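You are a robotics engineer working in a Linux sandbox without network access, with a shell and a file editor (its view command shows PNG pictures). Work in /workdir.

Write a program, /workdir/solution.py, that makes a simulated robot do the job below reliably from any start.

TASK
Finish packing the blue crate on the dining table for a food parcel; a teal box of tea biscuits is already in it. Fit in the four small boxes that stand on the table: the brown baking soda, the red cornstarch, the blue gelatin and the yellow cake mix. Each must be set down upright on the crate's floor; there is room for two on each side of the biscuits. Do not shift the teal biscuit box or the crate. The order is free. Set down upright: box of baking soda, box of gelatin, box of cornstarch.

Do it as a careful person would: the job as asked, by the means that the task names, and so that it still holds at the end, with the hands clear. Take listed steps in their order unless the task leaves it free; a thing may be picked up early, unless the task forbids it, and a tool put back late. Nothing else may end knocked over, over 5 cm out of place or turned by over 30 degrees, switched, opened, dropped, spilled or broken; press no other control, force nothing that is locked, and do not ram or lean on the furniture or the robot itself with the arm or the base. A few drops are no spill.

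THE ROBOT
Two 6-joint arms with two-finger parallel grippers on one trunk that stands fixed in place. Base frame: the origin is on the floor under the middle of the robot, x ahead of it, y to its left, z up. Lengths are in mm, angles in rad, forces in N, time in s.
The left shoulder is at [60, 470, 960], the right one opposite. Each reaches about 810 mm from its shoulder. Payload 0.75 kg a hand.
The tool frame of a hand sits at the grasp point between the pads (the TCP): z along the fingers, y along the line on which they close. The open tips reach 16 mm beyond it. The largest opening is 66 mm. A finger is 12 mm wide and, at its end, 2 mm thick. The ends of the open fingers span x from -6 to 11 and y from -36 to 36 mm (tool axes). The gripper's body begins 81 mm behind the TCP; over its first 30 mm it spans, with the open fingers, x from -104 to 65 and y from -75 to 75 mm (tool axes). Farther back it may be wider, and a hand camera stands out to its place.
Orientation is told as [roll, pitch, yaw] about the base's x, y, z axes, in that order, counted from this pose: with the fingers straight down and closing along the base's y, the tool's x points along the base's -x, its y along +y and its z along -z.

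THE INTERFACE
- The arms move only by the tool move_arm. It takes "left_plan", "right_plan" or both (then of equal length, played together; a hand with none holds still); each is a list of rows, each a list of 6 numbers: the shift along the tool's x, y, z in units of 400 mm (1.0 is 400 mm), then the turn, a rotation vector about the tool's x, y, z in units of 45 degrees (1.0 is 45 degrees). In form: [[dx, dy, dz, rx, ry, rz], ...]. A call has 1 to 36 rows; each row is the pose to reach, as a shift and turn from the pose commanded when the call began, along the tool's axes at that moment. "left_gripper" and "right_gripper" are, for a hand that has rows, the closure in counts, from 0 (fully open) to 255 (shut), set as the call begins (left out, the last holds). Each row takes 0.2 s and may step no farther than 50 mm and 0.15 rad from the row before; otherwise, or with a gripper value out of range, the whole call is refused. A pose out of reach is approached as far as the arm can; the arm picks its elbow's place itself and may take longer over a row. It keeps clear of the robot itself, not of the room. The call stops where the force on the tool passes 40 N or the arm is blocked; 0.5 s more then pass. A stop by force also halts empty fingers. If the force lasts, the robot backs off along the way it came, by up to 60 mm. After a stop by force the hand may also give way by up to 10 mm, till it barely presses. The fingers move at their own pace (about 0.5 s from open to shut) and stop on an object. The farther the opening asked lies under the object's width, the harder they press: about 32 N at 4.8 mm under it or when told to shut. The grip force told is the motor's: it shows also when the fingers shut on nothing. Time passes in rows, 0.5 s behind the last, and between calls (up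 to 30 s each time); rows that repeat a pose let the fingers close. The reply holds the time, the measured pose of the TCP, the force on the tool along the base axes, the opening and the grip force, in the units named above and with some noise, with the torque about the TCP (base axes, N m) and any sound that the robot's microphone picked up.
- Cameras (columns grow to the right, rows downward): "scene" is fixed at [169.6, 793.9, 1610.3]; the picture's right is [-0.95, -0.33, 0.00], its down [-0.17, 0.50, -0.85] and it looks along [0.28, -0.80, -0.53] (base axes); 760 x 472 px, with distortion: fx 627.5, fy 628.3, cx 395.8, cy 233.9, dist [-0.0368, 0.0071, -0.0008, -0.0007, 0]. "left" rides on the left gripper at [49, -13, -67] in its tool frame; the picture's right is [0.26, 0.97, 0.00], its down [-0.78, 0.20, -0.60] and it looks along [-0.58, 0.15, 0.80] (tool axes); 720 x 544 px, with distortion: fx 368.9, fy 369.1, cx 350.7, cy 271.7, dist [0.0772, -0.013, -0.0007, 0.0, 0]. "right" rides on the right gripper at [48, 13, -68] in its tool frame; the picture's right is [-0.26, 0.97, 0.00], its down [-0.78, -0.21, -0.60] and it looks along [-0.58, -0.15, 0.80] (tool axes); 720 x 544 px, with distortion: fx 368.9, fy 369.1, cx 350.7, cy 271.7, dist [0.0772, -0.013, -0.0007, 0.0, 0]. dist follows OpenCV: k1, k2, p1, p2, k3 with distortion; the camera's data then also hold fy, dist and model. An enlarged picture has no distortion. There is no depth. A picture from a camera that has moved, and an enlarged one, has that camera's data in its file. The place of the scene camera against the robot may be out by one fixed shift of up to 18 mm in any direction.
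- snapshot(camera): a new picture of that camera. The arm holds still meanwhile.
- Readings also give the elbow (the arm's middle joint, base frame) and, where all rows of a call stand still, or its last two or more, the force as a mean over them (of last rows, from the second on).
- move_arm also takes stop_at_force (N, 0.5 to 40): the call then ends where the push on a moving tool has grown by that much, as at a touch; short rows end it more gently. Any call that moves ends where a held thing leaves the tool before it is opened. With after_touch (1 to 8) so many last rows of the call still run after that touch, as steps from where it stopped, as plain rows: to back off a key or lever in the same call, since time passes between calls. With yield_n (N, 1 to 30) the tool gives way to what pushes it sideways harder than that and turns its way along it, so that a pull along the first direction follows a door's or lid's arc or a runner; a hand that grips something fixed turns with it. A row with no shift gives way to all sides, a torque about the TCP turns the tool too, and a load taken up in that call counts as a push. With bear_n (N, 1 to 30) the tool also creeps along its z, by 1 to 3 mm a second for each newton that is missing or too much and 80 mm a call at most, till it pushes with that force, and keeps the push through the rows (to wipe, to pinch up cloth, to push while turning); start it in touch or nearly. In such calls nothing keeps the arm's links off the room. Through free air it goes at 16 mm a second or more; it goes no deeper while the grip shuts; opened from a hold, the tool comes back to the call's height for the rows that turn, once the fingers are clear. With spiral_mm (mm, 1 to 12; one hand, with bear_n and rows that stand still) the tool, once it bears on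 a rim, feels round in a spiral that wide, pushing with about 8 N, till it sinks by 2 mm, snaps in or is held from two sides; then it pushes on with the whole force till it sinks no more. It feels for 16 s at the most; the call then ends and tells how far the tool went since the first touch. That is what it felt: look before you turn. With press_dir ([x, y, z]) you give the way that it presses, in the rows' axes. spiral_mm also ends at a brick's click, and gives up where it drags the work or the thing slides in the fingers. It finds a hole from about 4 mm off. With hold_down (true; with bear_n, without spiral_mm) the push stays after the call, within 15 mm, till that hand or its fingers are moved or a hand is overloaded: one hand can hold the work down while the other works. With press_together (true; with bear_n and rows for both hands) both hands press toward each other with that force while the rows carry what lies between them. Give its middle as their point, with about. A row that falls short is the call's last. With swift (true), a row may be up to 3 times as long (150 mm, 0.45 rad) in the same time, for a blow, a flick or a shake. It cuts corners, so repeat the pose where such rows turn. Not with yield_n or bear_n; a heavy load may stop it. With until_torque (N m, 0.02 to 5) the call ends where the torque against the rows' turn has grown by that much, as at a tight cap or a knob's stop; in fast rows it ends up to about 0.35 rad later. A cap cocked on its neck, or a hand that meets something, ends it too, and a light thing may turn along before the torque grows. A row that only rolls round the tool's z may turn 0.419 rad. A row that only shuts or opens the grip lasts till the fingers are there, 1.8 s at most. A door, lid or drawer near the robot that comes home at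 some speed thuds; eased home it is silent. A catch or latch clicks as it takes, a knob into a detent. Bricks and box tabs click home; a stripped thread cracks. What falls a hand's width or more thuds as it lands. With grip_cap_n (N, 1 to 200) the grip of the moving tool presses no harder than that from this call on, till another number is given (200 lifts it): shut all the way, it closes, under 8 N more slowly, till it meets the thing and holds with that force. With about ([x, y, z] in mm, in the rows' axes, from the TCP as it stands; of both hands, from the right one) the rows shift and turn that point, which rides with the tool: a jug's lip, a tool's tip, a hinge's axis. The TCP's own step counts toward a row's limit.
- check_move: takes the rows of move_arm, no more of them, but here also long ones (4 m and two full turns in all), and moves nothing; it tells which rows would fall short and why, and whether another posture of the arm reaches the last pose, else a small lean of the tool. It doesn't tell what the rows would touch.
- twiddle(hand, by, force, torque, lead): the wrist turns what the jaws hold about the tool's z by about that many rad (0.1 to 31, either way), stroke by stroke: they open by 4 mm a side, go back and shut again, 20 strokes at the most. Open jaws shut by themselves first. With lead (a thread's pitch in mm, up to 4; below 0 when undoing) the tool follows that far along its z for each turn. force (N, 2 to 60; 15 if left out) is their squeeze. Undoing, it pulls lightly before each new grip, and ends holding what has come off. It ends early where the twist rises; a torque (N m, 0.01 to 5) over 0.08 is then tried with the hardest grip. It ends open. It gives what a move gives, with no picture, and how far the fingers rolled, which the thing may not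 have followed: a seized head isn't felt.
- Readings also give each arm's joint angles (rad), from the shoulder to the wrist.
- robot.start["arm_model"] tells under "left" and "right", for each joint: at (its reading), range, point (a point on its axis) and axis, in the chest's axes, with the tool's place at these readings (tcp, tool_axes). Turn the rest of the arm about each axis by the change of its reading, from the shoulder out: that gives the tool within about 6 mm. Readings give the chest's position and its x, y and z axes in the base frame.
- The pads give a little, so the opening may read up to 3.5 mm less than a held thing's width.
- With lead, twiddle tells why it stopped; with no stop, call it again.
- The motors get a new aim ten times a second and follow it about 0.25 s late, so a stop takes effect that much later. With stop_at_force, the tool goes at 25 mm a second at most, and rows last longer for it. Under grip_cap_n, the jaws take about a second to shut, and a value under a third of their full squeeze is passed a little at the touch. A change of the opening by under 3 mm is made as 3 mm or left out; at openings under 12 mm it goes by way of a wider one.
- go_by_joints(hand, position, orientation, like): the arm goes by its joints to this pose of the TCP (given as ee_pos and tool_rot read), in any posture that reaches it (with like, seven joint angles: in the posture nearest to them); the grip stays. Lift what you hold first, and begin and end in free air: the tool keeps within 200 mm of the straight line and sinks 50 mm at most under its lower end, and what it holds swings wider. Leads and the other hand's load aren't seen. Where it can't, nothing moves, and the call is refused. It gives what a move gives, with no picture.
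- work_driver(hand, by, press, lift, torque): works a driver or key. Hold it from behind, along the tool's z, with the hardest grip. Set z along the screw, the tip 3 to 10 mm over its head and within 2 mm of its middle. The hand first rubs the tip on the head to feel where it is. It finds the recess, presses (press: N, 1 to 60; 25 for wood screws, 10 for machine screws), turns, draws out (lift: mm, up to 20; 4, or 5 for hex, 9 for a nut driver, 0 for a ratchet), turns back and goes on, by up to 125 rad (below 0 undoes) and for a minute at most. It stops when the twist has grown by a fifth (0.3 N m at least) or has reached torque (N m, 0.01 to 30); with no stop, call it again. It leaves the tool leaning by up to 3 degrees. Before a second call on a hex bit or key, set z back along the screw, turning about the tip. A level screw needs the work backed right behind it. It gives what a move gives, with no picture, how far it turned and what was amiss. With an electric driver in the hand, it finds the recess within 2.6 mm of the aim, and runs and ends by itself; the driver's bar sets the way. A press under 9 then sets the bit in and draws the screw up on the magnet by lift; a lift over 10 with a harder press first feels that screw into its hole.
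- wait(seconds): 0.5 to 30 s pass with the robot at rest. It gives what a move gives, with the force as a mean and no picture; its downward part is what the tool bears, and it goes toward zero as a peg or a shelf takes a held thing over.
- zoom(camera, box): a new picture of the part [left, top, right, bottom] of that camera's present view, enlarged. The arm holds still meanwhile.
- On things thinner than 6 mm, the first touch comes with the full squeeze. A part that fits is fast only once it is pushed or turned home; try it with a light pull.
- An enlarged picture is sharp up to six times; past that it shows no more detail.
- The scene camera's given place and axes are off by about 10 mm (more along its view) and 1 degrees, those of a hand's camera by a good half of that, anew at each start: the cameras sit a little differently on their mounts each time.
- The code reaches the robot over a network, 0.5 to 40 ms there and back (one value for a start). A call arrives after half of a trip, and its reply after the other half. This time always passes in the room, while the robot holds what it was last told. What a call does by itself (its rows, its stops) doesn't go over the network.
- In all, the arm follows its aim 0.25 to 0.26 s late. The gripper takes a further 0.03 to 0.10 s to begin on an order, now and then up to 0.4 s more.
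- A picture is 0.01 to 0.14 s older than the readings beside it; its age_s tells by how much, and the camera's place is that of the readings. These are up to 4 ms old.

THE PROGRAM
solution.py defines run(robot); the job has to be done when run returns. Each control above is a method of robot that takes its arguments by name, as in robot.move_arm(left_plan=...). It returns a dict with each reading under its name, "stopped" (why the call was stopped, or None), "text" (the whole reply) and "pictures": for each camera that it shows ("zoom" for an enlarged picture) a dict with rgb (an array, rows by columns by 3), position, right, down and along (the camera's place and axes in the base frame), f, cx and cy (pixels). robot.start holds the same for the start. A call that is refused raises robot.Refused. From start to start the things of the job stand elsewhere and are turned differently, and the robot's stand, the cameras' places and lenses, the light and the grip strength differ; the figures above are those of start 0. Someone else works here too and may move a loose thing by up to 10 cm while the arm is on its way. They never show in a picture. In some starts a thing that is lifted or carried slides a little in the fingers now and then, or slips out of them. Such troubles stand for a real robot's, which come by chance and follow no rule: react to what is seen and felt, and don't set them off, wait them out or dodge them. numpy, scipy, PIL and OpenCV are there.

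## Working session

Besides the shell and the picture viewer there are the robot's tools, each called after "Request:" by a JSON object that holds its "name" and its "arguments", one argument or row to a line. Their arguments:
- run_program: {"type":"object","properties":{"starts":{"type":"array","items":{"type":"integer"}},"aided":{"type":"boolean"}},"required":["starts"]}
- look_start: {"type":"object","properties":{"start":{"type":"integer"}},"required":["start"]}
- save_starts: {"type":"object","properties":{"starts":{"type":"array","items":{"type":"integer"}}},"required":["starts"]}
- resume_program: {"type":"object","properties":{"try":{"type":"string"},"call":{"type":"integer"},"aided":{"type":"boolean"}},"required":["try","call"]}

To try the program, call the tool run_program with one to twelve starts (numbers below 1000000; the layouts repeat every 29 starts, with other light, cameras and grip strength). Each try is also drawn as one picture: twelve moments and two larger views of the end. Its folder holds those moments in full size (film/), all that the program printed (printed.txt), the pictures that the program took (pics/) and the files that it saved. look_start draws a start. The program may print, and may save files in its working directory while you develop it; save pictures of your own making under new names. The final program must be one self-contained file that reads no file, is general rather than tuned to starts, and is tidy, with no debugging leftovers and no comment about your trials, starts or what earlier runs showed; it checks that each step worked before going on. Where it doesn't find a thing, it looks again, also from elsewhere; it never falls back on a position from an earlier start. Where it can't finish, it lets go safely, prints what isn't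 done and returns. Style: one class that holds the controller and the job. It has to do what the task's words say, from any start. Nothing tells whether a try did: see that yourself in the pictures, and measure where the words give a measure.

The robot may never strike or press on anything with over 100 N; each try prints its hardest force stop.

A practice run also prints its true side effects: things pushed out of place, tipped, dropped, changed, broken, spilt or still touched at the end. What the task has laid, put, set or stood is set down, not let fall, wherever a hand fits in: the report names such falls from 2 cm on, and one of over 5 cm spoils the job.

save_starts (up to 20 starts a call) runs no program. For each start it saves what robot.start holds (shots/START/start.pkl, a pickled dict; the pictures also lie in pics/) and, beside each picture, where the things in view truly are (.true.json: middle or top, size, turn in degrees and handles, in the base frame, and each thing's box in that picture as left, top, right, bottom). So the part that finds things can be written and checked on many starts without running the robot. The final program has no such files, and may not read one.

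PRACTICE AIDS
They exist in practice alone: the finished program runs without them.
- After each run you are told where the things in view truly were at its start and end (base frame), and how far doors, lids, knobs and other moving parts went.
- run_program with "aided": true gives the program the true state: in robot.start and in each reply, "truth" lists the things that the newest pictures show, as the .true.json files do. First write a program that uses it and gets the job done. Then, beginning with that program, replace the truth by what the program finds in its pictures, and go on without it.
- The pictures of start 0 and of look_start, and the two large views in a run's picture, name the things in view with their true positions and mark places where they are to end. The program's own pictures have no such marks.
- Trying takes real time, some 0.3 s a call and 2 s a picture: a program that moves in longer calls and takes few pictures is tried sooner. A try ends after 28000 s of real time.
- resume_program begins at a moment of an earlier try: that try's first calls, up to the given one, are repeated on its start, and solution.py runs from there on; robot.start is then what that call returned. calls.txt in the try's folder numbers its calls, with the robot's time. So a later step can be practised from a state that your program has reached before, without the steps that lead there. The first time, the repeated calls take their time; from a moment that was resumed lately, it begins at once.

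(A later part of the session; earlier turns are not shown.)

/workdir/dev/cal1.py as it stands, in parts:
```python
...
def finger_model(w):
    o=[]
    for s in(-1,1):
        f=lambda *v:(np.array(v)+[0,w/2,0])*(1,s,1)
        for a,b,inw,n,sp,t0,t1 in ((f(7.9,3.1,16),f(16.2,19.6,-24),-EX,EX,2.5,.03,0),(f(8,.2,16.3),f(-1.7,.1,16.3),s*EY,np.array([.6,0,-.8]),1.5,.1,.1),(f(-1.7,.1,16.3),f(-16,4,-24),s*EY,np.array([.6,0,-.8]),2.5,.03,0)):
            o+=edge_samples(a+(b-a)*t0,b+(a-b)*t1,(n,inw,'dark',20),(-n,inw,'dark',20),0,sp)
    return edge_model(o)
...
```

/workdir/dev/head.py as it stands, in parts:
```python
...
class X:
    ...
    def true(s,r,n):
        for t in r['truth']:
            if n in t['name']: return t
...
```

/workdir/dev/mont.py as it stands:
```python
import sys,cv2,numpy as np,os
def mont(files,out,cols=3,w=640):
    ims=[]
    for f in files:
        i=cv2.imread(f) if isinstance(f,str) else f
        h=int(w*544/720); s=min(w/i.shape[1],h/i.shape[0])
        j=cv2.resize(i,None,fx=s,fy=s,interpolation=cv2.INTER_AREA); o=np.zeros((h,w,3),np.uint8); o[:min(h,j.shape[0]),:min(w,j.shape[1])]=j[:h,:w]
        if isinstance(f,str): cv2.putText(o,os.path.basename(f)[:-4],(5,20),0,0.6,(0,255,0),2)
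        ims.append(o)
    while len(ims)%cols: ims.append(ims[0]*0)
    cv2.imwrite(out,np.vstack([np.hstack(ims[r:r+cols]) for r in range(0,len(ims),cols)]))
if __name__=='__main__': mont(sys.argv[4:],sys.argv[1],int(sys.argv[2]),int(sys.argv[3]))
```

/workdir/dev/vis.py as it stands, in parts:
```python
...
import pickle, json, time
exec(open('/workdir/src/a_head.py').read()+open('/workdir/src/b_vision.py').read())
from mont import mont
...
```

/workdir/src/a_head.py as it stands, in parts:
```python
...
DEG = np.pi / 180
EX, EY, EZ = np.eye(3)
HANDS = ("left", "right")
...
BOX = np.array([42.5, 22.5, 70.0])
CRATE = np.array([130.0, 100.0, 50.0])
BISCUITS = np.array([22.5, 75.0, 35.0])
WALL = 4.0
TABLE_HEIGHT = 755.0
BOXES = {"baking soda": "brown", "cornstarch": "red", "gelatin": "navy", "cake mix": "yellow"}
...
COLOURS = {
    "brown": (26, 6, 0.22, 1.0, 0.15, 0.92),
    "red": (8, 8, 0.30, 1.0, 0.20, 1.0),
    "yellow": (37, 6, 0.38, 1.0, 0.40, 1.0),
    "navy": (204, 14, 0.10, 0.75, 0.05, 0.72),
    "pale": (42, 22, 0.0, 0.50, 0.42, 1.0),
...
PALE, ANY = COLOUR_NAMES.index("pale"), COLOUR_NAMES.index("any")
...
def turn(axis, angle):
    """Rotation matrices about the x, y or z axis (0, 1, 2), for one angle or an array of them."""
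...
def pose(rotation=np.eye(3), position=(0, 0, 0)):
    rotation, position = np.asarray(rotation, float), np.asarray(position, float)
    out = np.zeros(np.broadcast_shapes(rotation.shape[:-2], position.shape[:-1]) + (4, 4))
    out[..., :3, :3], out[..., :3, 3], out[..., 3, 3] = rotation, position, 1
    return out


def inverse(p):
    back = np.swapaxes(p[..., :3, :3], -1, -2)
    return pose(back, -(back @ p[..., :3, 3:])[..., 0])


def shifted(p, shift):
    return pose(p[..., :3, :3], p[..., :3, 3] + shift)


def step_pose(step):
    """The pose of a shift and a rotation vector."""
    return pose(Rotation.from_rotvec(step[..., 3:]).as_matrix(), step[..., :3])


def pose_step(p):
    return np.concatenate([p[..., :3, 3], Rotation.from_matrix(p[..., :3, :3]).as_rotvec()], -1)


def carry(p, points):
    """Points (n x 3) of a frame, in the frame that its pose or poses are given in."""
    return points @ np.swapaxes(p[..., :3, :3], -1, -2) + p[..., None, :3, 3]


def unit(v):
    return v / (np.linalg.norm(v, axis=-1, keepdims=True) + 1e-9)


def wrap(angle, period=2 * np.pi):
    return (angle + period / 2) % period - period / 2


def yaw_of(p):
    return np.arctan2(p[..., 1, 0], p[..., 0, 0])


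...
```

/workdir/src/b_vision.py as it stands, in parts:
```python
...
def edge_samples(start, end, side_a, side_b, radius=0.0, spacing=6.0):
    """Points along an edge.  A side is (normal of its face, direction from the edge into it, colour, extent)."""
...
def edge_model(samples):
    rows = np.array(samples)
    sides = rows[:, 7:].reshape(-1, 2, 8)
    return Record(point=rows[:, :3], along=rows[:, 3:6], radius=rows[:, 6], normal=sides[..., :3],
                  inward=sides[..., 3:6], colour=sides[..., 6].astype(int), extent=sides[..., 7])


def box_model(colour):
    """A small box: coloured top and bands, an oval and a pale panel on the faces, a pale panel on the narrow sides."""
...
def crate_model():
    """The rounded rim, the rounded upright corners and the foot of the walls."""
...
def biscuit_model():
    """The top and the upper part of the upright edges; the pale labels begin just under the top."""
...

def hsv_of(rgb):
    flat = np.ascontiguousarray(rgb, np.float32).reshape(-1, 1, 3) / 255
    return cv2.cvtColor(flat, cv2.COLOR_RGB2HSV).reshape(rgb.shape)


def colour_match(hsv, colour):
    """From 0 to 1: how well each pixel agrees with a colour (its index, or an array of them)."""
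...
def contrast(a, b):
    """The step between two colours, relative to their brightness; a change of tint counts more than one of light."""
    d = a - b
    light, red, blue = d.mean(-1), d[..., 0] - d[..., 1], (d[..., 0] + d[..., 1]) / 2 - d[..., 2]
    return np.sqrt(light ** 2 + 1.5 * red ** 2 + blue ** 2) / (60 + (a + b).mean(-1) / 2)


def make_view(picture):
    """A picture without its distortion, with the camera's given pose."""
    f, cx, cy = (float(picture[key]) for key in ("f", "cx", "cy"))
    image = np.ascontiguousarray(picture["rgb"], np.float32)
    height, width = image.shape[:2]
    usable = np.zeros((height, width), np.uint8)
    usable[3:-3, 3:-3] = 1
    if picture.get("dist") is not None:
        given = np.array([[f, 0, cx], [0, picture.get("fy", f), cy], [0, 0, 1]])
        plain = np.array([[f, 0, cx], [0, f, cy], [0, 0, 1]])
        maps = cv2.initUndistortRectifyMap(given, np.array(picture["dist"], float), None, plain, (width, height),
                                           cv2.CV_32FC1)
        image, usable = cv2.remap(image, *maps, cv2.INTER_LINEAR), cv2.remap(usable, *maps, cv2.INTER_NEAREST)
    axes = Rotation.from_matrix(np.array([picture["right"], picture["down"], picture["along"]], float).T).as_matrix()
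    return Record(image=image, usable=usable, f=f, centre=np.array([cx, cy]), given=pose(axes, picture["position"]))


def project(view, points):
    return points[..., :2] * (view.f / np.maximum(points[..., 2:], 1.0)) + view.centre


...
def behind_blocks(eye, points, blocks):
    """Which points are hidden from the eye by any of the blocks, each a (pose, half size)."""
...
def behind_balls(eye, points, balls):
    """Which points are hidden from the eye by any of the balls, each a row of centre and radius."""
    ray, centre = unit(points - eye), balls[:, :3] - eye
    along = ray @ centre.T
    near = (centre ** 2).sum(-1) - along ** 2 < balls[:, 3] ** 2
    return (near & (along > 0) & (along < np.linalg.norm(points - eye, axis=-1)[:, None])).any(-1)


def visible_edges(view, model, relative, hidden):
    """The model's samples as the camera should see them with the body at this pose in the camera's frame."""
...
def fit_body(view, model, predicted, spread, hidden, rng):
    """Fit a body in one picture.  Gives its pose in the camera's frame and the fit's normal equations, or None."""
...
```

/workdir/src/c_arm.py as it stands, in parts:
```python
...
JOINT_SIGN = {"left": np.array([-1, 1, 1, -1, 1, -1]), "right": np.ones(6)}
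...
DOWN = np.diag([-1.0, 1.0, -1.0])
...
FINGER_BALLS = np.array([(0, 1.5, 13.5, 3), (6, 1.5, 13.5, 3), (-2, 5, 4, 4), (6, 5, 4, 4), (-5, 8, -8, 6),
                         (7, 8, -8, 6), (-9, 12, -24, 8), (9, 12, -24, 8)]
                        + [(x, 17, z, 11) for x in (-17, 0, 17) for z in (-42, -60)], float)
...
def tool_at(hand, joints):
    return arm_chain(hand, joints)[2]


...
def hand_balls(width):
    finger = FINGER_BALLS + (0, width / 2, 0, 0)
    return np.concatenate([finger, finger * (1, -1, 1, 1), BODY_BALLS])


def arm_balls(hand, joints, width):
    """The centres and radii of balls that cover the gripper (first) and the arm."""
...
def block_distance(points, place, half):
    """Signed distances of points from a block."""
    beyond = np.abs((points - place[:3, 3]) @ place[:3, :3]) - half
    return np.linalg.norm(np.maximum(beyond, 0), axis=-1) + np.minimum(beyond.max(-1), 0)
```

```bash
cd /workdir; python3 - <<'EOF'
s=open('src/b_vision.py').read()
s=s.replace('''def hsv_of(rgb):''','''def finger_model(width):
    """The outline of both fingers in the tool's frame."""
    out, slant = [], np.array([0.6, 0.0, -0.8])
    for s in (-1, 1):
        for start, end, normal, inward, spacing in (((8.1, 3.6, 14.8), (16.2, 19.6, -24), EX, -EX, 2.5),
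                                                    ((7.0, 0.2, 16.3), (-0.7, 0.1, 16.3), slant, s * EY, 1.5),
                                                    ((-2.1, 0.2, 15.1), (-16, 4, -24), slant, s * EY, 2.5)):
            start, end = (np.array([start, end]) + EY * width / 2) * (1, s, 1)
            out += edge_samples(start, end, (normal, inward, "dark", 20), (-normal, inward, "dark", 20), 0, spacing)
    return edge_model(out)


def hsv_of(rgb):''')
s+='''

def pair_scores(view, camera, models, attitude, spots, depth):
    """How well pairs of pixels across a body's edges agree with it, for each of its colourings and at each spot."""
    if view.maps is None:
        view.smooth = cv2.GaussianBlur(view.image, (0, 0), 1.0)
        view.maps = np.stack([colour_match(hsv_of(view.smooth), k) * view.usable for k in range(len(COLOURS))], -1)
    model, some = models[0], slice(3, None, 7)
    point, normal, inward = (part[some] @ attitude.T for part in (model.point, model.normal, model.inward))
    colour = np.array([each.colour[some] for each in models])
    printed = (normal[:, 0] * normal[:, 1]).sum(-1) > 0.9
    across = unit(inward[:, 0] + inward[:, 1] * ~printed[:, None]) * np.minimum(depth, model.extent[some].min(-1))[:, None]
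    facing = np.einsum("nk,pik->npi", camera[:3, 3] - spots, normal) > (normal * point[:, None]).sum(-1)
    spot, pair = np.nonzero(np.where(printed, facing[..., 0], facing[..., 0] != facing[..., 1]))
    middle = carry(inverse(camera), spots)[spot]
    flat = []
    for probe in (point + across, point - across):
        pixel = project(view, middle + (probe @ camera[:3, :3])[pair])
        height, width = view.usable.shape
        flat.append(np.clip(pixel[:, 1], 0, height - 1).astype(int) * width + np.clip(pixel[:, 0], 0, width - 1).astype(int))
    step = contrast(*(view.smooth.reshape(-1, 3)[index] for index in flat)) ** 2
    step = step / (step + 0.15 ** 2) * (middle[:, 2] > 60)
    inside, outside = (index * len(COLOURS) for index in flat)
    maps, side, printed = view.maps.ravel(), 1 - facing[spot, pair, 0], printed[pair]
    scores = []
    for colours in colour:
        inner = colours[pair, side]
        beyond = np.where(printed, maps[outside + colours[pair, 1]], (1 - 0.6 * maps[outside + inner]) * maps[outside + ANY])
        scores.append(np.bincount(spot, step * maps[inside + inner] * beyond, len(spots)))
    return np.array(scores)


def best_poses(scores, attitudes, spots, count, apart):
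    """The poses at the highest peaks of scores over attitudes and spots."""
    height, found = scores.max(0), []
    while len(found) < count and height.max() > 0:
        k = np.argmax(height)
        found.append(pose(attitudes[np.argmax(scores[:, k])], spots[k]))
        height[np.linalg.norm(spots - spots[k], axis=-1) < apart] = 0
    return found


def grid(middle, reach, spacing):
    """Points around a middle, at its height."""
    x, y = np.meshgrid(*(np.arange(-r, r + 1.0, spacing) for r in reach))
    return middle + np.c_[x.ravel(), y.ravel(), np.zeros(x.size)]
'''
s=s.replace('''given=pose(axes, picture["position"]))''','''given=pose(axes, picture["position"]),
                  maps=None)''')
open('src/b_vision.py','w').write(s)
EOF
cat > src/e_filter.py <<'EOF'


# ---------------------------------------------------------------------------------------------------------------------
# The controller and the job

# The filter's state: six numbers for each of these.
PARTS = ["scene", "table", "crate", "biscuits", *BOXES] + [hand + part for hand in HANDS for part in (" joints", " mount")]
PART = {name: slice(6 * k, 6 * k + 6) for k, name in enumerate(PARTS)}
MODELS = {"crate": crate_model(), "biscuits": biscuit_model(), **{name: box_model(c) for name, c in BOXES.items()}}


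def doubt(x, y, z, roll, pitch, yaw, pivot=(0, 0, 0)):
    """The covariance of a pose from its spreads in mm and degrees; it turns about the pivot."""
    lever = np.eye(6)
    lever[:3, 3:] = np.cross(np.eye(3), pivot)
    return lever @ np.diag(np.array([x, y, z, roll * DEG, pitch * DEG, yaw * DEG]) ** 2) @ lever.T


def resting(shift, yaw):
    return doubt(shift, shift, 0.3, 0.1, 0.1, yaw)


def solid_blocks(name, place):
    if name != "crate":
        return [(place, BISCUITS if name == "biscuits" else BOX)]
    walls = [(axis * s * (CRATE - WALL / 2), CRATE * (1 - axis) + axis * WALL / 2) for axis in (EX, EY) for s in (-1, 1)]
    return [(place @ pose(position=middle), half) for middle, half in walls]


class Packer:
    """Keeps the estimate of the scene, drives the arms and packs the crate."""

    def __init__(self, robot):
        self.robot = robot
        self.rng = np.random.default_rng(0)
        self.state, self.cov = np.zeros(6 * len(PARTS)), np.zeros((6 * len(PARTS),) * 2)
        self.anchor, self.holder = {}, {}
        self.arms = {hand: Record(bias=LAG_BIAS.copy(), way=np.zeros(6)) for hand in HANDS}
        self.read(robot.start)
        self.reset("scene", doubt(14, 14, 24, 1.1, 1.1, 1.1))
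        self.reset("table", doubt(0, 0, 3, 0, 0, 0))
        self.scene = make_view(robot.start["pictures"]["scene"])
        for hand, arm in self.arms.items():
            arm.command = arm.tool
            arm.mount = inverse(arm.tool) @ make_view(robot.start["pictures"][hand]).given
            self.reset(hand + " mount", doubt(3.5, 3.5, 7, 0.45, 0.45, 0.45))
            self.reset(hand + " joints", np.diag((np.array([1.1, 0.7, 0.8, 2.5, 1.4, 2.5]) * DEG) ** 2))

    def read(self, reply):
        for hand, arm in self.arms.items():
            arm.joints = np.delete(reply[hand + "_joint angles"], 2) * JOINT_SIGN[hand]
            arm.tool = pose(Rotation.from_euler("xyz", reply[hand + "_tool_rot"]).as_matrix() @ DOWN, reply[hand + "_ee_pos"])
            arm.width, arm.force = reply[hand + "_width"], np.array(reply[hand + "_wrist_force"])

    # ----- The estimate

    def reset(self, name, covariance, anchor=None):
        """Begin anew with one part of the state."""
        part = PART[name]
        self.state[part], self.cov[part], self.cov[:, part] = 0, 0, 0
        self.cov[part, part] = covariance
        if anchor is not None:
            self.anchor[name] = anchor

    def loosen(self, name, covariance):
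        self.cov[PART[name], PART[name]] += covariance

    def true_joints(self, hand):
        return self.arms[hand].joints + self.state[PART[hand + " joints"]]

    def true_tool(self, hand, state=None, reading=None):
        state, reading = self.state if state is None else state, reading or self.arms[hand]
        error = inverse(tool_at(hand, reading.joints)) @ tool_at(hand, reading.joints + state[..., PART[hand + " joints"]])
        return reading.tool @ error

    def camera(self, view, state=None):
        state = self.state if state is None else state
        if view.camera == "scene":
            return view.given @ step_pose(state[..., PART["scene"]])
        mount = self.arms[view.camera].mount @ step_pose(state[..., PART[view.camera + " mount"]])
        return self.true_tool(view.camera, state, view.readings[view.camera]) @ mount

    def where(self, name, state=None, view=None):
        """The pose of a thing, or of a hand's fingers; in a view, as the arms stood when it was taken."""
        state = self.state if state is None else state
        hand = name if name in HANDS else self.holder.get(name)
        tool = hand and self.true_tool(hand, state, view and view.readings[hand])
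        if name in HANDS:
            return tool
        anchor, step = self.anchor[name], step_pose(state[..., PART[name]])
        place = pose(step[..., :3, :3] @ anchor[:3, :3], anchor[:3, 3] + step[..., :3, 3])
        return tool @ place if hand else shifted(place, state[..., PART["table"]][..., :3])

    def blocks(self, without=()):
        return [block for name in self.anchor if name not in without for block in solid_blocks(name, self.where(name))]

    # ----- Seeing

    def view_of(self, camera, picture):
        view = make_view(picture)
        view.camera, view.balls = camera, []
        view.readings = {hand: Record(joints=arm.joints, tool=arm.tool, width=arm.width) for hand, arm in self.arms.items()}
        for hand, arm in self.arms.items():
            centres, radii = arm_balls(hand, self.true_joints(hand), arm.width)
            if hand == camera:
                view.readings[hand].tool = view.given @ inverse(arm.mount)
            else:
                view.balls += list(np.c_[centres, 0.9 * radii])
        return view

    def measure(self, view, name, search=None):
        """Fit a thing or the fingers in a view, as far around as the estimate's doubt or else the search's."""
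        states = self.state + np.vstack([np.zeros(len(self.state)), 1e-4 * np.eye(len(self.state))])
        relative = inverse(self.camera(view, states)) @ self.where(name, states, view)
        predicted, jacobian = relative[0], pose_step(inverse(relative[0]) @ relative[1:]).T / 1e-4
        eye = inverse(predicted)[:3, 3]
        noise = doubt(0.6, 0.6, 0.6, 0.1, 0.1, 0.1, eye) + doubt(0.5, 0.5, 0.5, 0.3, 0.3, 0.3)
        spread = jacobian @ self.cov @ jacobian.T + noise
        if search is not None:
            spread = np.linalg.inv(np.linalg.inv(spread) + np.linalg.inv(search))
        if name in HANDS:
            model, blocks, balls = finger_model(view.readings[name].width), [], np.zeros((0, 4))
        else:
            model, back = MODELS[name], inverse(self.where(name, view=view))
            blocks = [(back @ place, half - 0.5) for place, half in self.blocks([name])]
            if name == "crate":
                blocks += [(shifted(place, -2.5 * EZ), np.where(half > WALL, half - (9, 9, 2.5), 0.5))
                           for place, half in solid_blocks(name, np.eye(4))]
            balls = np.array(view.balls)
            if view.camera in HANDS:
                own = hand_balls(view.readings[view.camera].width)[:2 * len(FINGER_BALLS)]
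                balls = np.r_[balls, np.c_[carry(self.where(view.camera, view=view), own[:, :3]), own[:, 3]]]
            balls[:, :3] = carry(back, balls[:, :3])

        def hidden(points, seen_from):
            return behind_blocks(seen_from, points, blocks) | behind_balls(eye, points + eye - seen_from, balls)

        fit = fit_body(view, model, predicted, spread, hidden, self.rng)
        if fit:
            fit.jacobian, fit.noise, fit.miss = jacobian, noise, pose_step(inverse(predicted) @ fit.relative)
        return fit

    def absorb(self, fit):
        soften = np.linalg.inv(np.eye(6) + fit.normal @ fit.noise)
        normal, pull = soften @ fit.normal, soften @ (fit.normal @ fit.miss + fit.slope)
        link = self.cov @ fit.jacobian.T
        gain = link @ np.linalg.inv(np.eye(6) + normal @ fit.jacobian @ link)
        self.state = self.state + gain @ pull
        self.cov = self.cov - gain @ normal @ link.T
        self.cov = (self.cov + self.cov.T) / 2

    def follow(self, name, views, search=None, least=0.55):
        """Fit a thing in each view and take in the good fits.  Tells how many edge samples were due, and found."""
        due = found = 0
        for view in views:
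            fit = self.measure(view, name, search)
            if fit:
                due, found = due + fit.count, found + fit.count * fit.support
                if fit.support > least:
                    self.absorb(fit)
        return Record(due=due, found=found, share=found / max(due, 1), merit=found - 0.4 * due)

    def best_guess(self, name, guesses, views, prior, search=None):
        """Try each guess of a thing's pose.  Gives the result and the estimate for the best; nothing is taken in."""
        before, results = (self.state, self.cov, self.anchor), []
        for guess in guesses:
            self.state, self.cov, self.anchor = (part.copy() for part in before)
            self.reset(name, prior, guess)
            result = self.follow(name, views, search)
            result.estimate, result.guess = (self.state, self.cov, self.anchor), guess
            results.append(result)
        self.state, self.cov, self.anchor = before
        return max(results, key=lambda result: result.merit, default=None)

    def find_crate(self, views):
        """Search each view by itself, as the cameras aren't yet in line with each other."""
        spots = grid(np.array([550, 0, TABLE_HEIGHT + CRATE[2]]), (260, 500), 16)
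        attitudes, results = turn(2, np.arange(-90, 90, 15) * DEG), []
        for view in views:
            scores = np.array([pair_scores(view, self.camera(view), [MODELS["crate"]], attitude, spots, 16)[0]
                               for attitude in attitudes])
            results.append(self.best_guess("crate", best_poses(scores, attitudes, spots, 4, 30), [view], resting(80, 20),
                                           doubt(14, 14, 14, 2, 2, 6)))
        best = max(filter(None, results), key=lambda result: result.merit, default=None)
        if best and best.share > 0.6 and best.found > 60:
            self.state, self.cov, self.anchor = best.estimate
            middle = shifted(self.where("crate"), EZ * (WALL + BISCUITS[2] - CRATE[2]))
            self.reset("biscuits", resting(8, 3), middle)
        return "crate" in self.anchor

    def line_up(self, views):
        """Bring the cameras in line by the fingers, the crate and the biscuits."""
        for view in views:
            if view.camera in HANDS and view.camera not in self.holder.values():
                self.follow(view.camera, [view], least=0.85)
        for name in ("crate", "biscuits"):
            self.follow(name, views)

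    def find_boxes(self, names, views, spots, attitudes):
        """Search for boxes at these spots.  Gives the names of those that aren't found."""
        models = [MODELS[name] for name in names]
        scores = sum(np.stack([pair_scores(view, self.camera(view), models, attitude, spots, 8) for attitude in attitudes], 1)
                     for view in views)
        guesses = {name: best_poses(score, attitudes, spots, 5, 24) for name, score in zip(names, scores)}
        while guesses:
            results = {}
            for name, places in guesses.items():
                places = [place for place in places if all(block_distance(place[:3, 3], *block) > 12
                                                           for block in self.blocks([name]))]
                result = self.best_guess(name, places, views, resting(7, 8))
                if result and result.share > 0.55 and result.found > 45:
                    results[name], guesses[name] = result, [result.guess] + places[:2]
            if not results:
                break
            name = max(results, key=lambda key: results[key].merit)
            self.state, self.cov, self.anchor = results[name].estimate
            del guesses[name]
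        return list(guesses)
EOF
cat >> src/c_arm.py <<'EOF'
LAG_BIAS = np.array([0, -0.5, 0, 0, -0.1, 0]) * DEG
EOF
cat > dev/lib.py <<'EOF'
import sys,glob; sys.path.insert(0,'/workdir/dev')
import os; os.environ['OMP_NUM_THREADS']='1'; os.environ['OPENBLAS_NUM_THREADS']='1'
import pickle, json, time
for f in sorted(glob.glob('/workdir/src/*.py')): exec(compile(open(f).read(),f,'exec'))
from mont import mont
cv2.setNumThreads(1)
np.set_printoptions(precision=1,suppress=True,linewidth=200)
def draw(im,view,model,rel,hidden=lambda P,e:np.zeros(len(P),bool),col=(0,255,0),k=1):
    e=visible_edges(view,model,rel,hidden)
    for p,n in zip(e.pixel,e.normal):
        t=n[::-1]*(1,-1)*1.5
        cv2.line(im,tuple((((p-t+.5)*k-.5)*16).astype(int)),tuple((((p+t+.5)*k-.5)*16).astype(int)),col,1,cv2.LINE_AA,4)
def bgr(view,k=1): return cv2.resize(view.image[:,:,::-1].clip(0,255).astype(np.uint8),None,fx=k,fy=k)
def overlay(p,v,k=1):
    im=bgr(v,k)
    for n in p.anchor: draw(im,v,MODELS[n],inverse(p.camera(v))@p.where(n,view=v),k=k)
    return im
def truth(s):
    th={}
    for ss in (s%29,s%29+29):
      for f in glob.glob(f'/workdir/shots/{ss}/pics/*.true.json'):
        for t in json.load(open(f))['things']:
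            n='crate' if 'crate' in t['name'] else 'biscuits' if 'biscuit' in t['name'] else t['name'][7:]
            th[n]=pose(turn(2,(t['yaw']-90*(n=='biscuits'))*DEG),t['centre'])
    th.setdefault('biscuits',shifted(th['crate'],-11*EZ))
    return th
def err(A,B): return np.r_[A[:3,3]-B[:3,3],wrap(yaw_of(A)-yaw_of(B),np.pi)/DEG]
EOF
cat > dev/t_det.py <<'EOF'
from lib import *
for s in range(int(sys.argv[1]),40,int(sys.argv[2])):
    d=pickle.load(open(f'../shots/{s}/start.pkl','rb')); th=truth(s); t0=time.time()
    p=Packer(Record(start=d)); views=[p.view_of(c,d['pictures'][c]) for c in ('scene','left','right')]
    for v in views[1:]: p.follow(v.camera,[v],least=.85)
    ok=p.find_crate(views); t1=time.time()
    if not ok: print(s,'NO CRATE'); continue
    r=[p.follow('crate',[v]) for v in views]; b=[p.follow('biscuits',[v]) for v in views]
    spots=grid(np.array([560,-100,TABLE_HEIGHT+70]),(270,520),10)
    miss=p.find_boxes(list(BOXES),views,spots,turn(2,np.arange(0,180,15)*DEG)); t2=time.time()
    e0=inverse(p.where('crate'))
    print(s,'crate',err(p.where('crate'),th['crate']),' '.join('%.2f/%d'%(x.share,x.due) for x in r+b),'miss',miss,'%.1f %.1f'%(t1-t0,t2-t1))
    print('    ',*['%s %s %.2f/%d'%(n[:4],err(th['crate']@e0@p.where(n),th[n]),*(lambda r:(r.share,r.due))(p.follow(n,views))) for n in BOXES if n in p.anchor],flush=True)
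    mont([overlay(p,v) for v in views],f'../pics/det{s}.png',3,660)
EOF
cd dev; (python3 t_det.py 0 2 > /tmp/a.txt 2>&1 &  python3 t_det.py 1 2 > /tmp/b.txt 2>&1; wait); cat /tmp/a.txt /tmp/b.txt
```

```text
0 crate [ -3.7 -24.3  -0.8  -1. ] 0.70/168 0.56/87 0.00/0 0.92/38 0.85/38 0.00/0 miss ['cornstarch'] 0.9 2.0
     baki [ 2.   8.2 -0.  -0.6] 0.86/157 gela [-3.  10.9  0.2  0.1] 0.77/278 cake [-2.2 11.   0.2 -0.3] 0.89/290
2 crate [ 1.2  2.  -0.6 -0.1] 0.87/150 0.53/104 0.68/147 0.86/49 0.26/27 0.89/39 miss [] 0.9 2.4
     baki [ 1.3 -0.6 -0.  -0.2] 0.88/286 corn [ 0.5 -1.   0.1 -0.1] 0.84/326 gela [-0.1  0.  -0.1  0.1] 0.81/292 cake [-1.2 -0.5 -0.1  0.2] 0.83/277
4 crate [ 3.6  5.3 -0.4  0.4] 0.67/168 0.77/108 0.00/0 0.92/37 0.85/37 0.00/0 miss [] 0.8 1.7
     baki [-0.7  0.8  0.  -1.1] 0.85/162 corn [-1.8  0.7  0.1 -2. ] 0.83/158 gela [ 0.6  1.7 -0.1 -0.9] 0.80/292 cake [-0.2  1.8 -0.1 -0.3] 0.84/274
6 crate [ 0.6 -4.4  1.8 -0.4] 0.76/150 0.49/99 0.76/126 0.89/43 0.80/25 0.82/41 miss [] 0.8 2.1
     baki [ 1.5 -0.3 -0.   0.2] 0.86/258 corn [ 1.1 -0.2  0.   0.8] 0.84/300 gela [ 0.4  2.  -0.2  0.5] 0.83/355 cake [-0.7 -0.5  0.2 -0.4] 0.87/241
8 crate [-1.6  2.3 -0.8 -0.6] 0.80/151 0.63/93 0.67/30 0.77/69 0.12/25 0.05/15 miss [] 0.8 2.2
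     baki [ 5.1 -3.3  0.1 -1.1] 0.88/348 corn [ 5.3  0.3 -0.3 -2. ] 0.86/163 gela [-0.3  1.5  0.3 -0.1] 0.86/328 cake [-2.   1.5  0.3 -0.3] 0.88/328
10 crate [ 9.1 -4.4 -1.6 -0.7] 0.73/150 0.48/105 0.00/0 0.89/38 0.66/33 0.00/0 miss [] 0.8 1.6
     baki [ 0.2 -1.7  0.1  0.4] 0.88/134 corn [-0.2 -2.   0.2  0.7] 0.86/132 gela [ 0.2  0.9 -0.1  0.4] 0.82/319 cake [-1.4  2.7 -0.3 -0.4] 0.84/356
12 crate [ -3.4 -11.3  -2.4   0. ] 0.78/168 0.50/105 0.00/0 0.87/38 0.75/33 0.00/0 miss [] 0.8 1.7
     baki [2.2 0.6 0.1 1.4] 0.86/130 corn [  4.2 -15.3   0.2   0.5] 0.90/106 gela [ 2.5  2.2 -0.2 -1.5] 0.79/220 cake [-0.7  4.7 -0.4 -1.2] 0.85/242
14 crate [-1.2 -0.7 -0.3 -0.7] 0.83/168 0.39/77 0.00/0 0.92/47 0.22/21 0.00/0 miss ['baking soda'] 0.8 2.1
     corn [ 0.   0.4 -0.1  1.2] 0.83/131 gela [ 0.7  3.  -0.2 -0.1] 0.78/259 cake [-0.4  3.3 -0.2 -0.7] 0.87/319
16 crate [  8.5 -12.5  -1.   -0.5] 0.68/168 0.48/95 0.13/135 0.80/38 0.89/33 0.32/17 miss ['cornstarch'] 0.8 2.0
     baki [0.1 2.  0.  0. ] 0.86/234 gela [-0.4  5.1 -0.3 -0.1] 0.76/328 cake [-2.1  4.9 -0.3 -1.2] 0.88/229
18 crate [-11.5   7.7  -0.4  -1.2] 0.83/168 0.33/88 0.00/0 0.90/37 0.31/19 0.00/0 miss ['baking soda'] 0.7 2.0
     corn [ 8.1 -8.2  0.2  2.3] 0.84/172 gela [-2.3 -5.6 -0.   1.3] 0.79/291 cake [ 0.2 -9.2  0.1  1.3] 0.88/190
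20 crate [-10.1   1.2  -0.1   0. ] 0.80/150 0.46/78 0.77/117 0.17/47 0.00/0 0.59/39 miss [] 0.8 2.2
     baki [ 1.3 -1.  -0.1 -0.1] 0.88/264 corn [ 0.8 -1.   0.1 -0.4] 0.85/235 gela [-0.6  1.3 -0.   0.9] 0.79/342 cake [ 0.3 -0.2  0.2 -0.2] 0.86/256
22 crate [10.6 13.3 -2.   0.1] 0.81/168 0.60/104 0.33/35 0.90/36 0.84/26 0.91/27 miss [] 0.8 2.1
     baki [-1.6 -0.9 -0.6  0.1] 0.89/268 corn [-3.6 -2.9 -0.9  0.1] 0.90/226 gela [-3.7  4.   0.3 -0.1] 0.79/270 cake [-9.2  2.   0.2  1. ] 0.85/278
24 crate [ 8.7 -1.4 -1.7 -0.4] 0.89/168 0.52/109 0.00/0 0.92/47 0.61/49 0.00/0 miss ['baking soda'] 0.8 2.2
     corn [ 0.  -1.7  0.2 -0.5] 0.84/197 gela [-0.3 -1.1 -0.6 -0.7] 0.79/290 cake [-0.9  0.9 -0.9 -0.4] 0.80/281
26 crate [ 2.3  3.7 -0.3  0.1] 0.83/168 0.74/92 0.00/0 0.92/36 0.71/30 0.00/0 miss ['baking soda'] 0.8 1.7
     corn [126.   97.5   0.1 -37. ] 0.58/132 gela [-0.2 -0.  -0.1  0.1] 0.80/262 cake [-1.   0.4 -0.2 -0.3] 0.81/275
28 crate [-6.8  3.5  0.7 -0.1] 0.64/168 0.49/106 0.62/139 0.81/48 0.74/32 0.63/42 miss [] 0.9 2.2
     baki [-0.1  1.3 -0.1  0.2] 0.83/321 corn [ 0.3  2.  -0.  -0.1] 0.83/270 gela [ 0.5  1.4 -0.2 -0.4] 0.74/324 cake [-1.2  1.3 -0.  -0.6] 0.80/315
30 crate [ 7.   0.5 -0.7 -0.4] 0.87/150 0.49/91 0.00/0 0.91/39 0.42/33 0.00/0 miss ['baking soda'] 0.8 2.0
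     corn [-0.7 -1.7  0.1 -0.6] 0.86/142 gela [ 0.8 -0.1 -0.1 -0.1] 0.79/237 cake [-0.9  0.4 -0.3  0.1] 0.88/242
32 crate [-6.7  1.6 -1.3  0.1] 0.88/168 0.53/118 0.79/119 0.90/59 0.79/38 0.72/40 miss [] 0.9 1.9
     baki [ 1.4 -1.  -0.  -0.3] 0.86/307 corn [ 1.2 -1.6 -0.   0.1] 0.85/287 gela [-2.6  3.5 -0.1 -0.1] 0.82/332 cake [ 0.4  1.3 -0.1 -0.2] 0.83/304
34 crate [-4.   2.9 -1.4  1.5] 0.81/150 0.51/105 0.69/129 0.92/39 0.92/26 0.89/31 miss [] 0.9 2.3
     baki [ 1.3 -0.4  0.   0.6] 0.89/246 corn [ 1.7 -0.2 -0.  -0.1] 0.87/302 gela [ 1.3  0.4 -0.4 -0.1] 0.85/286 cake [ 0.7  0.7 -0.4 -0.6] 0.87/320
36 crate [ 9.   2.9 -0.3 -1.1] 0.74/168 0.57/97 0.00/0 0.81/51 0.73/31 0.00/0 miss [] 0.8 1.9
     baki [ 3.   3.3 -0.   1. ] 0.88/185 corn [ 4.7  2.9 -0.3  0.5] 0.85/163 gela [-7.7  2.7  0.3 -0.1] 0.85/330 cake [-11.3   1.4   0.2   0. ] 0.85/361
38 crate [ 1.5  9.7 -1.3  0.8] 0.75/150 0.61/116 0.51/117 0.78/22 0.00/0 0.33/10 miss [] 0.8 2.1
     baki [ 0.1 -6.2 -0.3 -0.1] 0.86/343 corn [-1.9 -5.5 -0.5 -0.1] 0.87/263 gela [-0.3  2.5  0.  -0.1] 0.84/264 cake [-1.3  1.1  0.2 -0.5] 0.87/293
1 crate [ 0.8  0.3 -0.1 -1.4] 0.85/150 0.53/106 0.00/0 0.91/38 0.69/48 0.00/0 miss ['baking soda'] 0.9 1.8
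     corn [-0.7 -1.6  0.1  0.2] 0.90/106 gela [-0.4 -1.6 -0.1  0.3] 0.83/224 cake [-1.3 -2.9 -0.2  0.6] 0.86/280
3 crate [-7.6  2.6 -0.4 -0.3] 0.91/144 0.49/95 0.72/151 0.86/47 0.72/32 0.80/30 miss [] 0.9 2.1
     baki [ 3.8 -2.8 -0.2  0.5] 0.88/331 corn [ 4.3 -4.  -0.3  0.8] 0.84/270 gela [-1.9  1.9  0.3  0.6] 0.88/332 cake [-0.2 -0.4  0.1  0.5] 0.83/381
5 crate [-6.7 -2.2 -0.7  0.3] 0.72/166 0.33/81 0.64/89 0.90/38 0.00/0 0.86/36 miss [] 0.8 2.1
     baki [ 2.5 -1.5  0.1  0.4] 0.85/220 corn [ 2.  -1.4  0.1 -0.3] 0.86/290 gela [-0.1  8.9 -0.3  1.2] 0.85/236 cake [-2.7  4.3 -0.1  0. ] 0.86/190
7 crate [  2.  -13.7  -0.9  -1.6] 0.70/168 0.45/76 0.77/140 0.92/35 0.27/15 0.78/34 miss [] 0.9 2.3
     baki [ 3.4  1.6 -0.   1.1] 0.87/303 corn [ 2.   0.4 -0.3  0.8] 0.87/269 gela [-1.5  8.5  0.1  1.2] 0.79/292 cake [-3.9  7.5  0.1 -0. ] 0.82/339
9 crate [-7.2 -1.4  1.   0.3] 0.77/150 0.47/108 0.71/139 0.90/34 0.80/33 0.68/35 miss [] 0.8 2.1
     baki [-1.1 -1.8 -0.1 -1.2] 0.85/276 corn [-1.8  0.3 -0.  -0.7] 0.83/259 gela [ 2.5  0.1  0.  -0.8] 0.74/310 cake [ 1.9  1.7  0.1 -0.2] 0.81/347
11 crate [31.8  9.   0.8  1.8] 0.76/150 0.74/111 0.00/0 0.92/37 0.86/38 0.00/0 miss ['baking soda'] 0.8 2.0
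     corn [-6.9  1.  -0.3 -2.8] 0.88/124 gela [-6.2  1.6  0.5 -0.7] 0.81/314 cake [-8.5  3.9  0.2 -0.2] 0.85/292
13 crate [ 9.6  9.  -0.6  0.6] 0.68/168 0.75/114 0.00/0 0.91/36 0.82/52 0.00/0 miss ['baking soda'] 0.9 1.9
     corn [-1.9 -1.6 -0.1 -1.3] 0.89/211 gela [ 0.7  0.3  0.1 -0. ] 0.85/298 cake [-1.3  0.2  0.3  0.1] 0.89/372
15 crate [-3.4 -2.6 -3.   0.4] 0.86/150 0.48/86 0.70/133 0.80/66 0.91/18 0.85/27 miss [] 0.9 2.0
     baki [ 1.4 -0.7 -0.1 -0.3] 0.88/276 corn [-0.8  0.1 -0.1 -0.4] 0.86/328 gela [ 0.7  1.9 -0.1 -0. ] 0.81/262 cake [-0.9  1.1 -0.2  0. ] 0.89/282
17 crate [-5.1 -3.9 -1.  -0.5] 0.83/150 0.55/88 0.00/0 0.91/34 0.00/0 0.00/0 miss [] 0.8 1.9
     baki [ 0.7 -5.   0.1  1.1] 0.83/176 corn [ 0.3 -4.   0.1  0.5] 0.87/186 gela [-1.  -1.6  0.   1.4] 0.88/175 cake [-1.8 -3.  -0.   1. ] 0.88/235
19 crate [ 8.6 10.9  0.8  0.3] 0.81/168 0.83/99 0.00/0 0.84/49 0.76/35 0.00/0 miss [] 0.8 1.7
     baki [-0.4 -2.7  0.  -0. ] 0.87/172 corn [-0.5 -3.4 -0.  -0. ] 0.89/134 gela [ 1.3  1.  -0.2 -0.1] 0.76/268 cake [-0.6  0.4  0.  -0.5] 0.86/303
21 crate [14.6 20.   1.   0.6] 0.65/168 0.59/119 0.00/0 0.86/47 0.78/36 0.00/0 miss [] 0.8 1.6
     baki [-2.6 -2.7 -0.2 -1.1] 0.88/130 corn [-2.2  3.3 -0.2 -0.2] 0.83/146 gela [-1.2  4.   0.6  0.4] 0.87/254 cake [-2.1  1.8  0.6 -0.5] 0.81/236
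23 crate [21.7 28.6 -1.2  1.1] 0.66/168 0.64/119 0.00/0 0.48/17 0.61/20 0.00/0 miss [] 0.7 1.6
     baki [ -6.3 -10.8  -0.2  -1.6] 0.85/170 corn [-15.9 -18.7  -0.1  -0.2] 0.82/170 gela [ 6.7  2.5  0.4 -1.1] 0.86/234 cake [ 4.1  1.4  0.5 -1.8] 0.78/302
25 crate [-26.2  17.8  -0.3   1.1] 0.87/168 0.40/93 0.00/0 0.90/49 0.76/32 0.00/0 miss [] 0.7 1.8
     baki [ 3.6 -3.7  0.3 -0.6] 0.89/146 corn [ 5.9 -1.1  0.2  0.5] 0.88/156 gela [ 7.1  1.2 -0.   1.2] 0.86/347 cake [11.2 -3.9  0.2  0.5] 0.86/333
27 crate [-12.6   8.    0.5   0.1] 0.80/168 0.49/96 0.00/0 0.87/35 0.63/43 0.00/0 miss [] 0.8 1.8
     baki [ 1.3 -5.4  0.1 -0.7] 0.90/186 corn [-1.5 -1.8  0.   0.1] 0.88/138 gela [ 9.5 -7.2  0.1 -1.1] 0.79/282 cake [ 8.8 -6.6  0.3 -1.1] 0.85/256
29 crate [-8.9  5.4  1.1  0.4] 0.80/150 0.41/107 0.00/0 0.91/54 0.85/38 0.00/0 miss [] 0.9 2.3
     baki [ 0.2 -1.2  0.  -0.5] 0.83/176 corn [-1.7 -1.4  0.1 -0.4] 0.78/166 gela [ 0.4 -4.4 -0.  -0.4] 0.84/213 cake [ 1.3 -3.5  0.2 -0.5] 0.90/218
31 crate [15.6 -7.  -3.7 -0.2] 0.82/168 0.54/98 0.81/147 0.89/39 0.72/25 0.84/41 miss [] 0.9 2.1
     baki [ 1.3 -2.2 -0.2  0.1] 0.88/280 corn [ 0.8 -3.  -0.3 -0.1] 0.84/263 gela [ 0.6  1.  -0.2 -0.6] 0.81/293 cake [-0.9  2.  -0.6 -0.6] 0.88/284
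33 crate [ 6.5 14.6  0.1  0.9] 0.79/168 0.77/113 0.00/0 0.89/36 0.85/40 0.00/0 miss [] 0.8 1.8
     baki [-0.6  1.7 -0.1 -0.1] 0.86/160 corn [-2.4  1.3 -0.1 -1.5] 0.85/153 gela [ 0.3  1.4  0.1 -0.7] 0.81/292 cake [-0.8  0.5  0.1 -0.2] 0.84/284
35 crate [ 3.6 -1.5  0.2  0.1] 0.63/168 0.48/108 0.78/123 0.76/24 0.76/35 0.92/39 miss [] 0.9 2.3
     baki [-0.2 -2.   0.1 -0.3] 0.88/290 corn [-0.1 -2.   0.   0.6] 0.84/330 gela [ 0.3  0.8 -0.5  0.6] 0.84/340 cake [-0.6 -2.1 -0.1 -0.3] 0.86/384
37 crate [-1.6 -1.3 -1.8 -0.3] 0.91/168 0.79/131 0.74/133 0.63/45 0.25/31 0.36/20 miss [] 0.9 2.0
     baki [ 1.6 -0.1 -0.2 -0.4] 0.87/325 corn [ 1.  -0.7 -0.   0.2] 0.85/275 gela [ 3.6  2.5  0.1 -0.6] 0.75/274 cake [ 0.9  2.   0.2 -0.2] 0.81/290
39 crate [-11.4  15.7   0.1   0.9] 0.89/168 0.36/95 0.00/0 0.90/48 0.22/33 0.00/0 miss [] 0.8 1.8
     baki [-0.  -1.9  0.  -0.8] 0.85/142 corn [-0.7 -0.4  0.  -0.8] 0.82/142 gela [-1.  -4.   0.   1.4] 0.83/325 cake [-5.6 -7.9  0.3  0.1] 0.85/316
```

```bash
cd /workdir/pics; python3 - <<'EOF'
import cv2,numpy as np
cv2.imwrite('a.png',np.vstack([cv2.imread(f'det{s}.png')[:,:1320] for s in (26,18,14)]))
EOF
```

```text
(no output)
```

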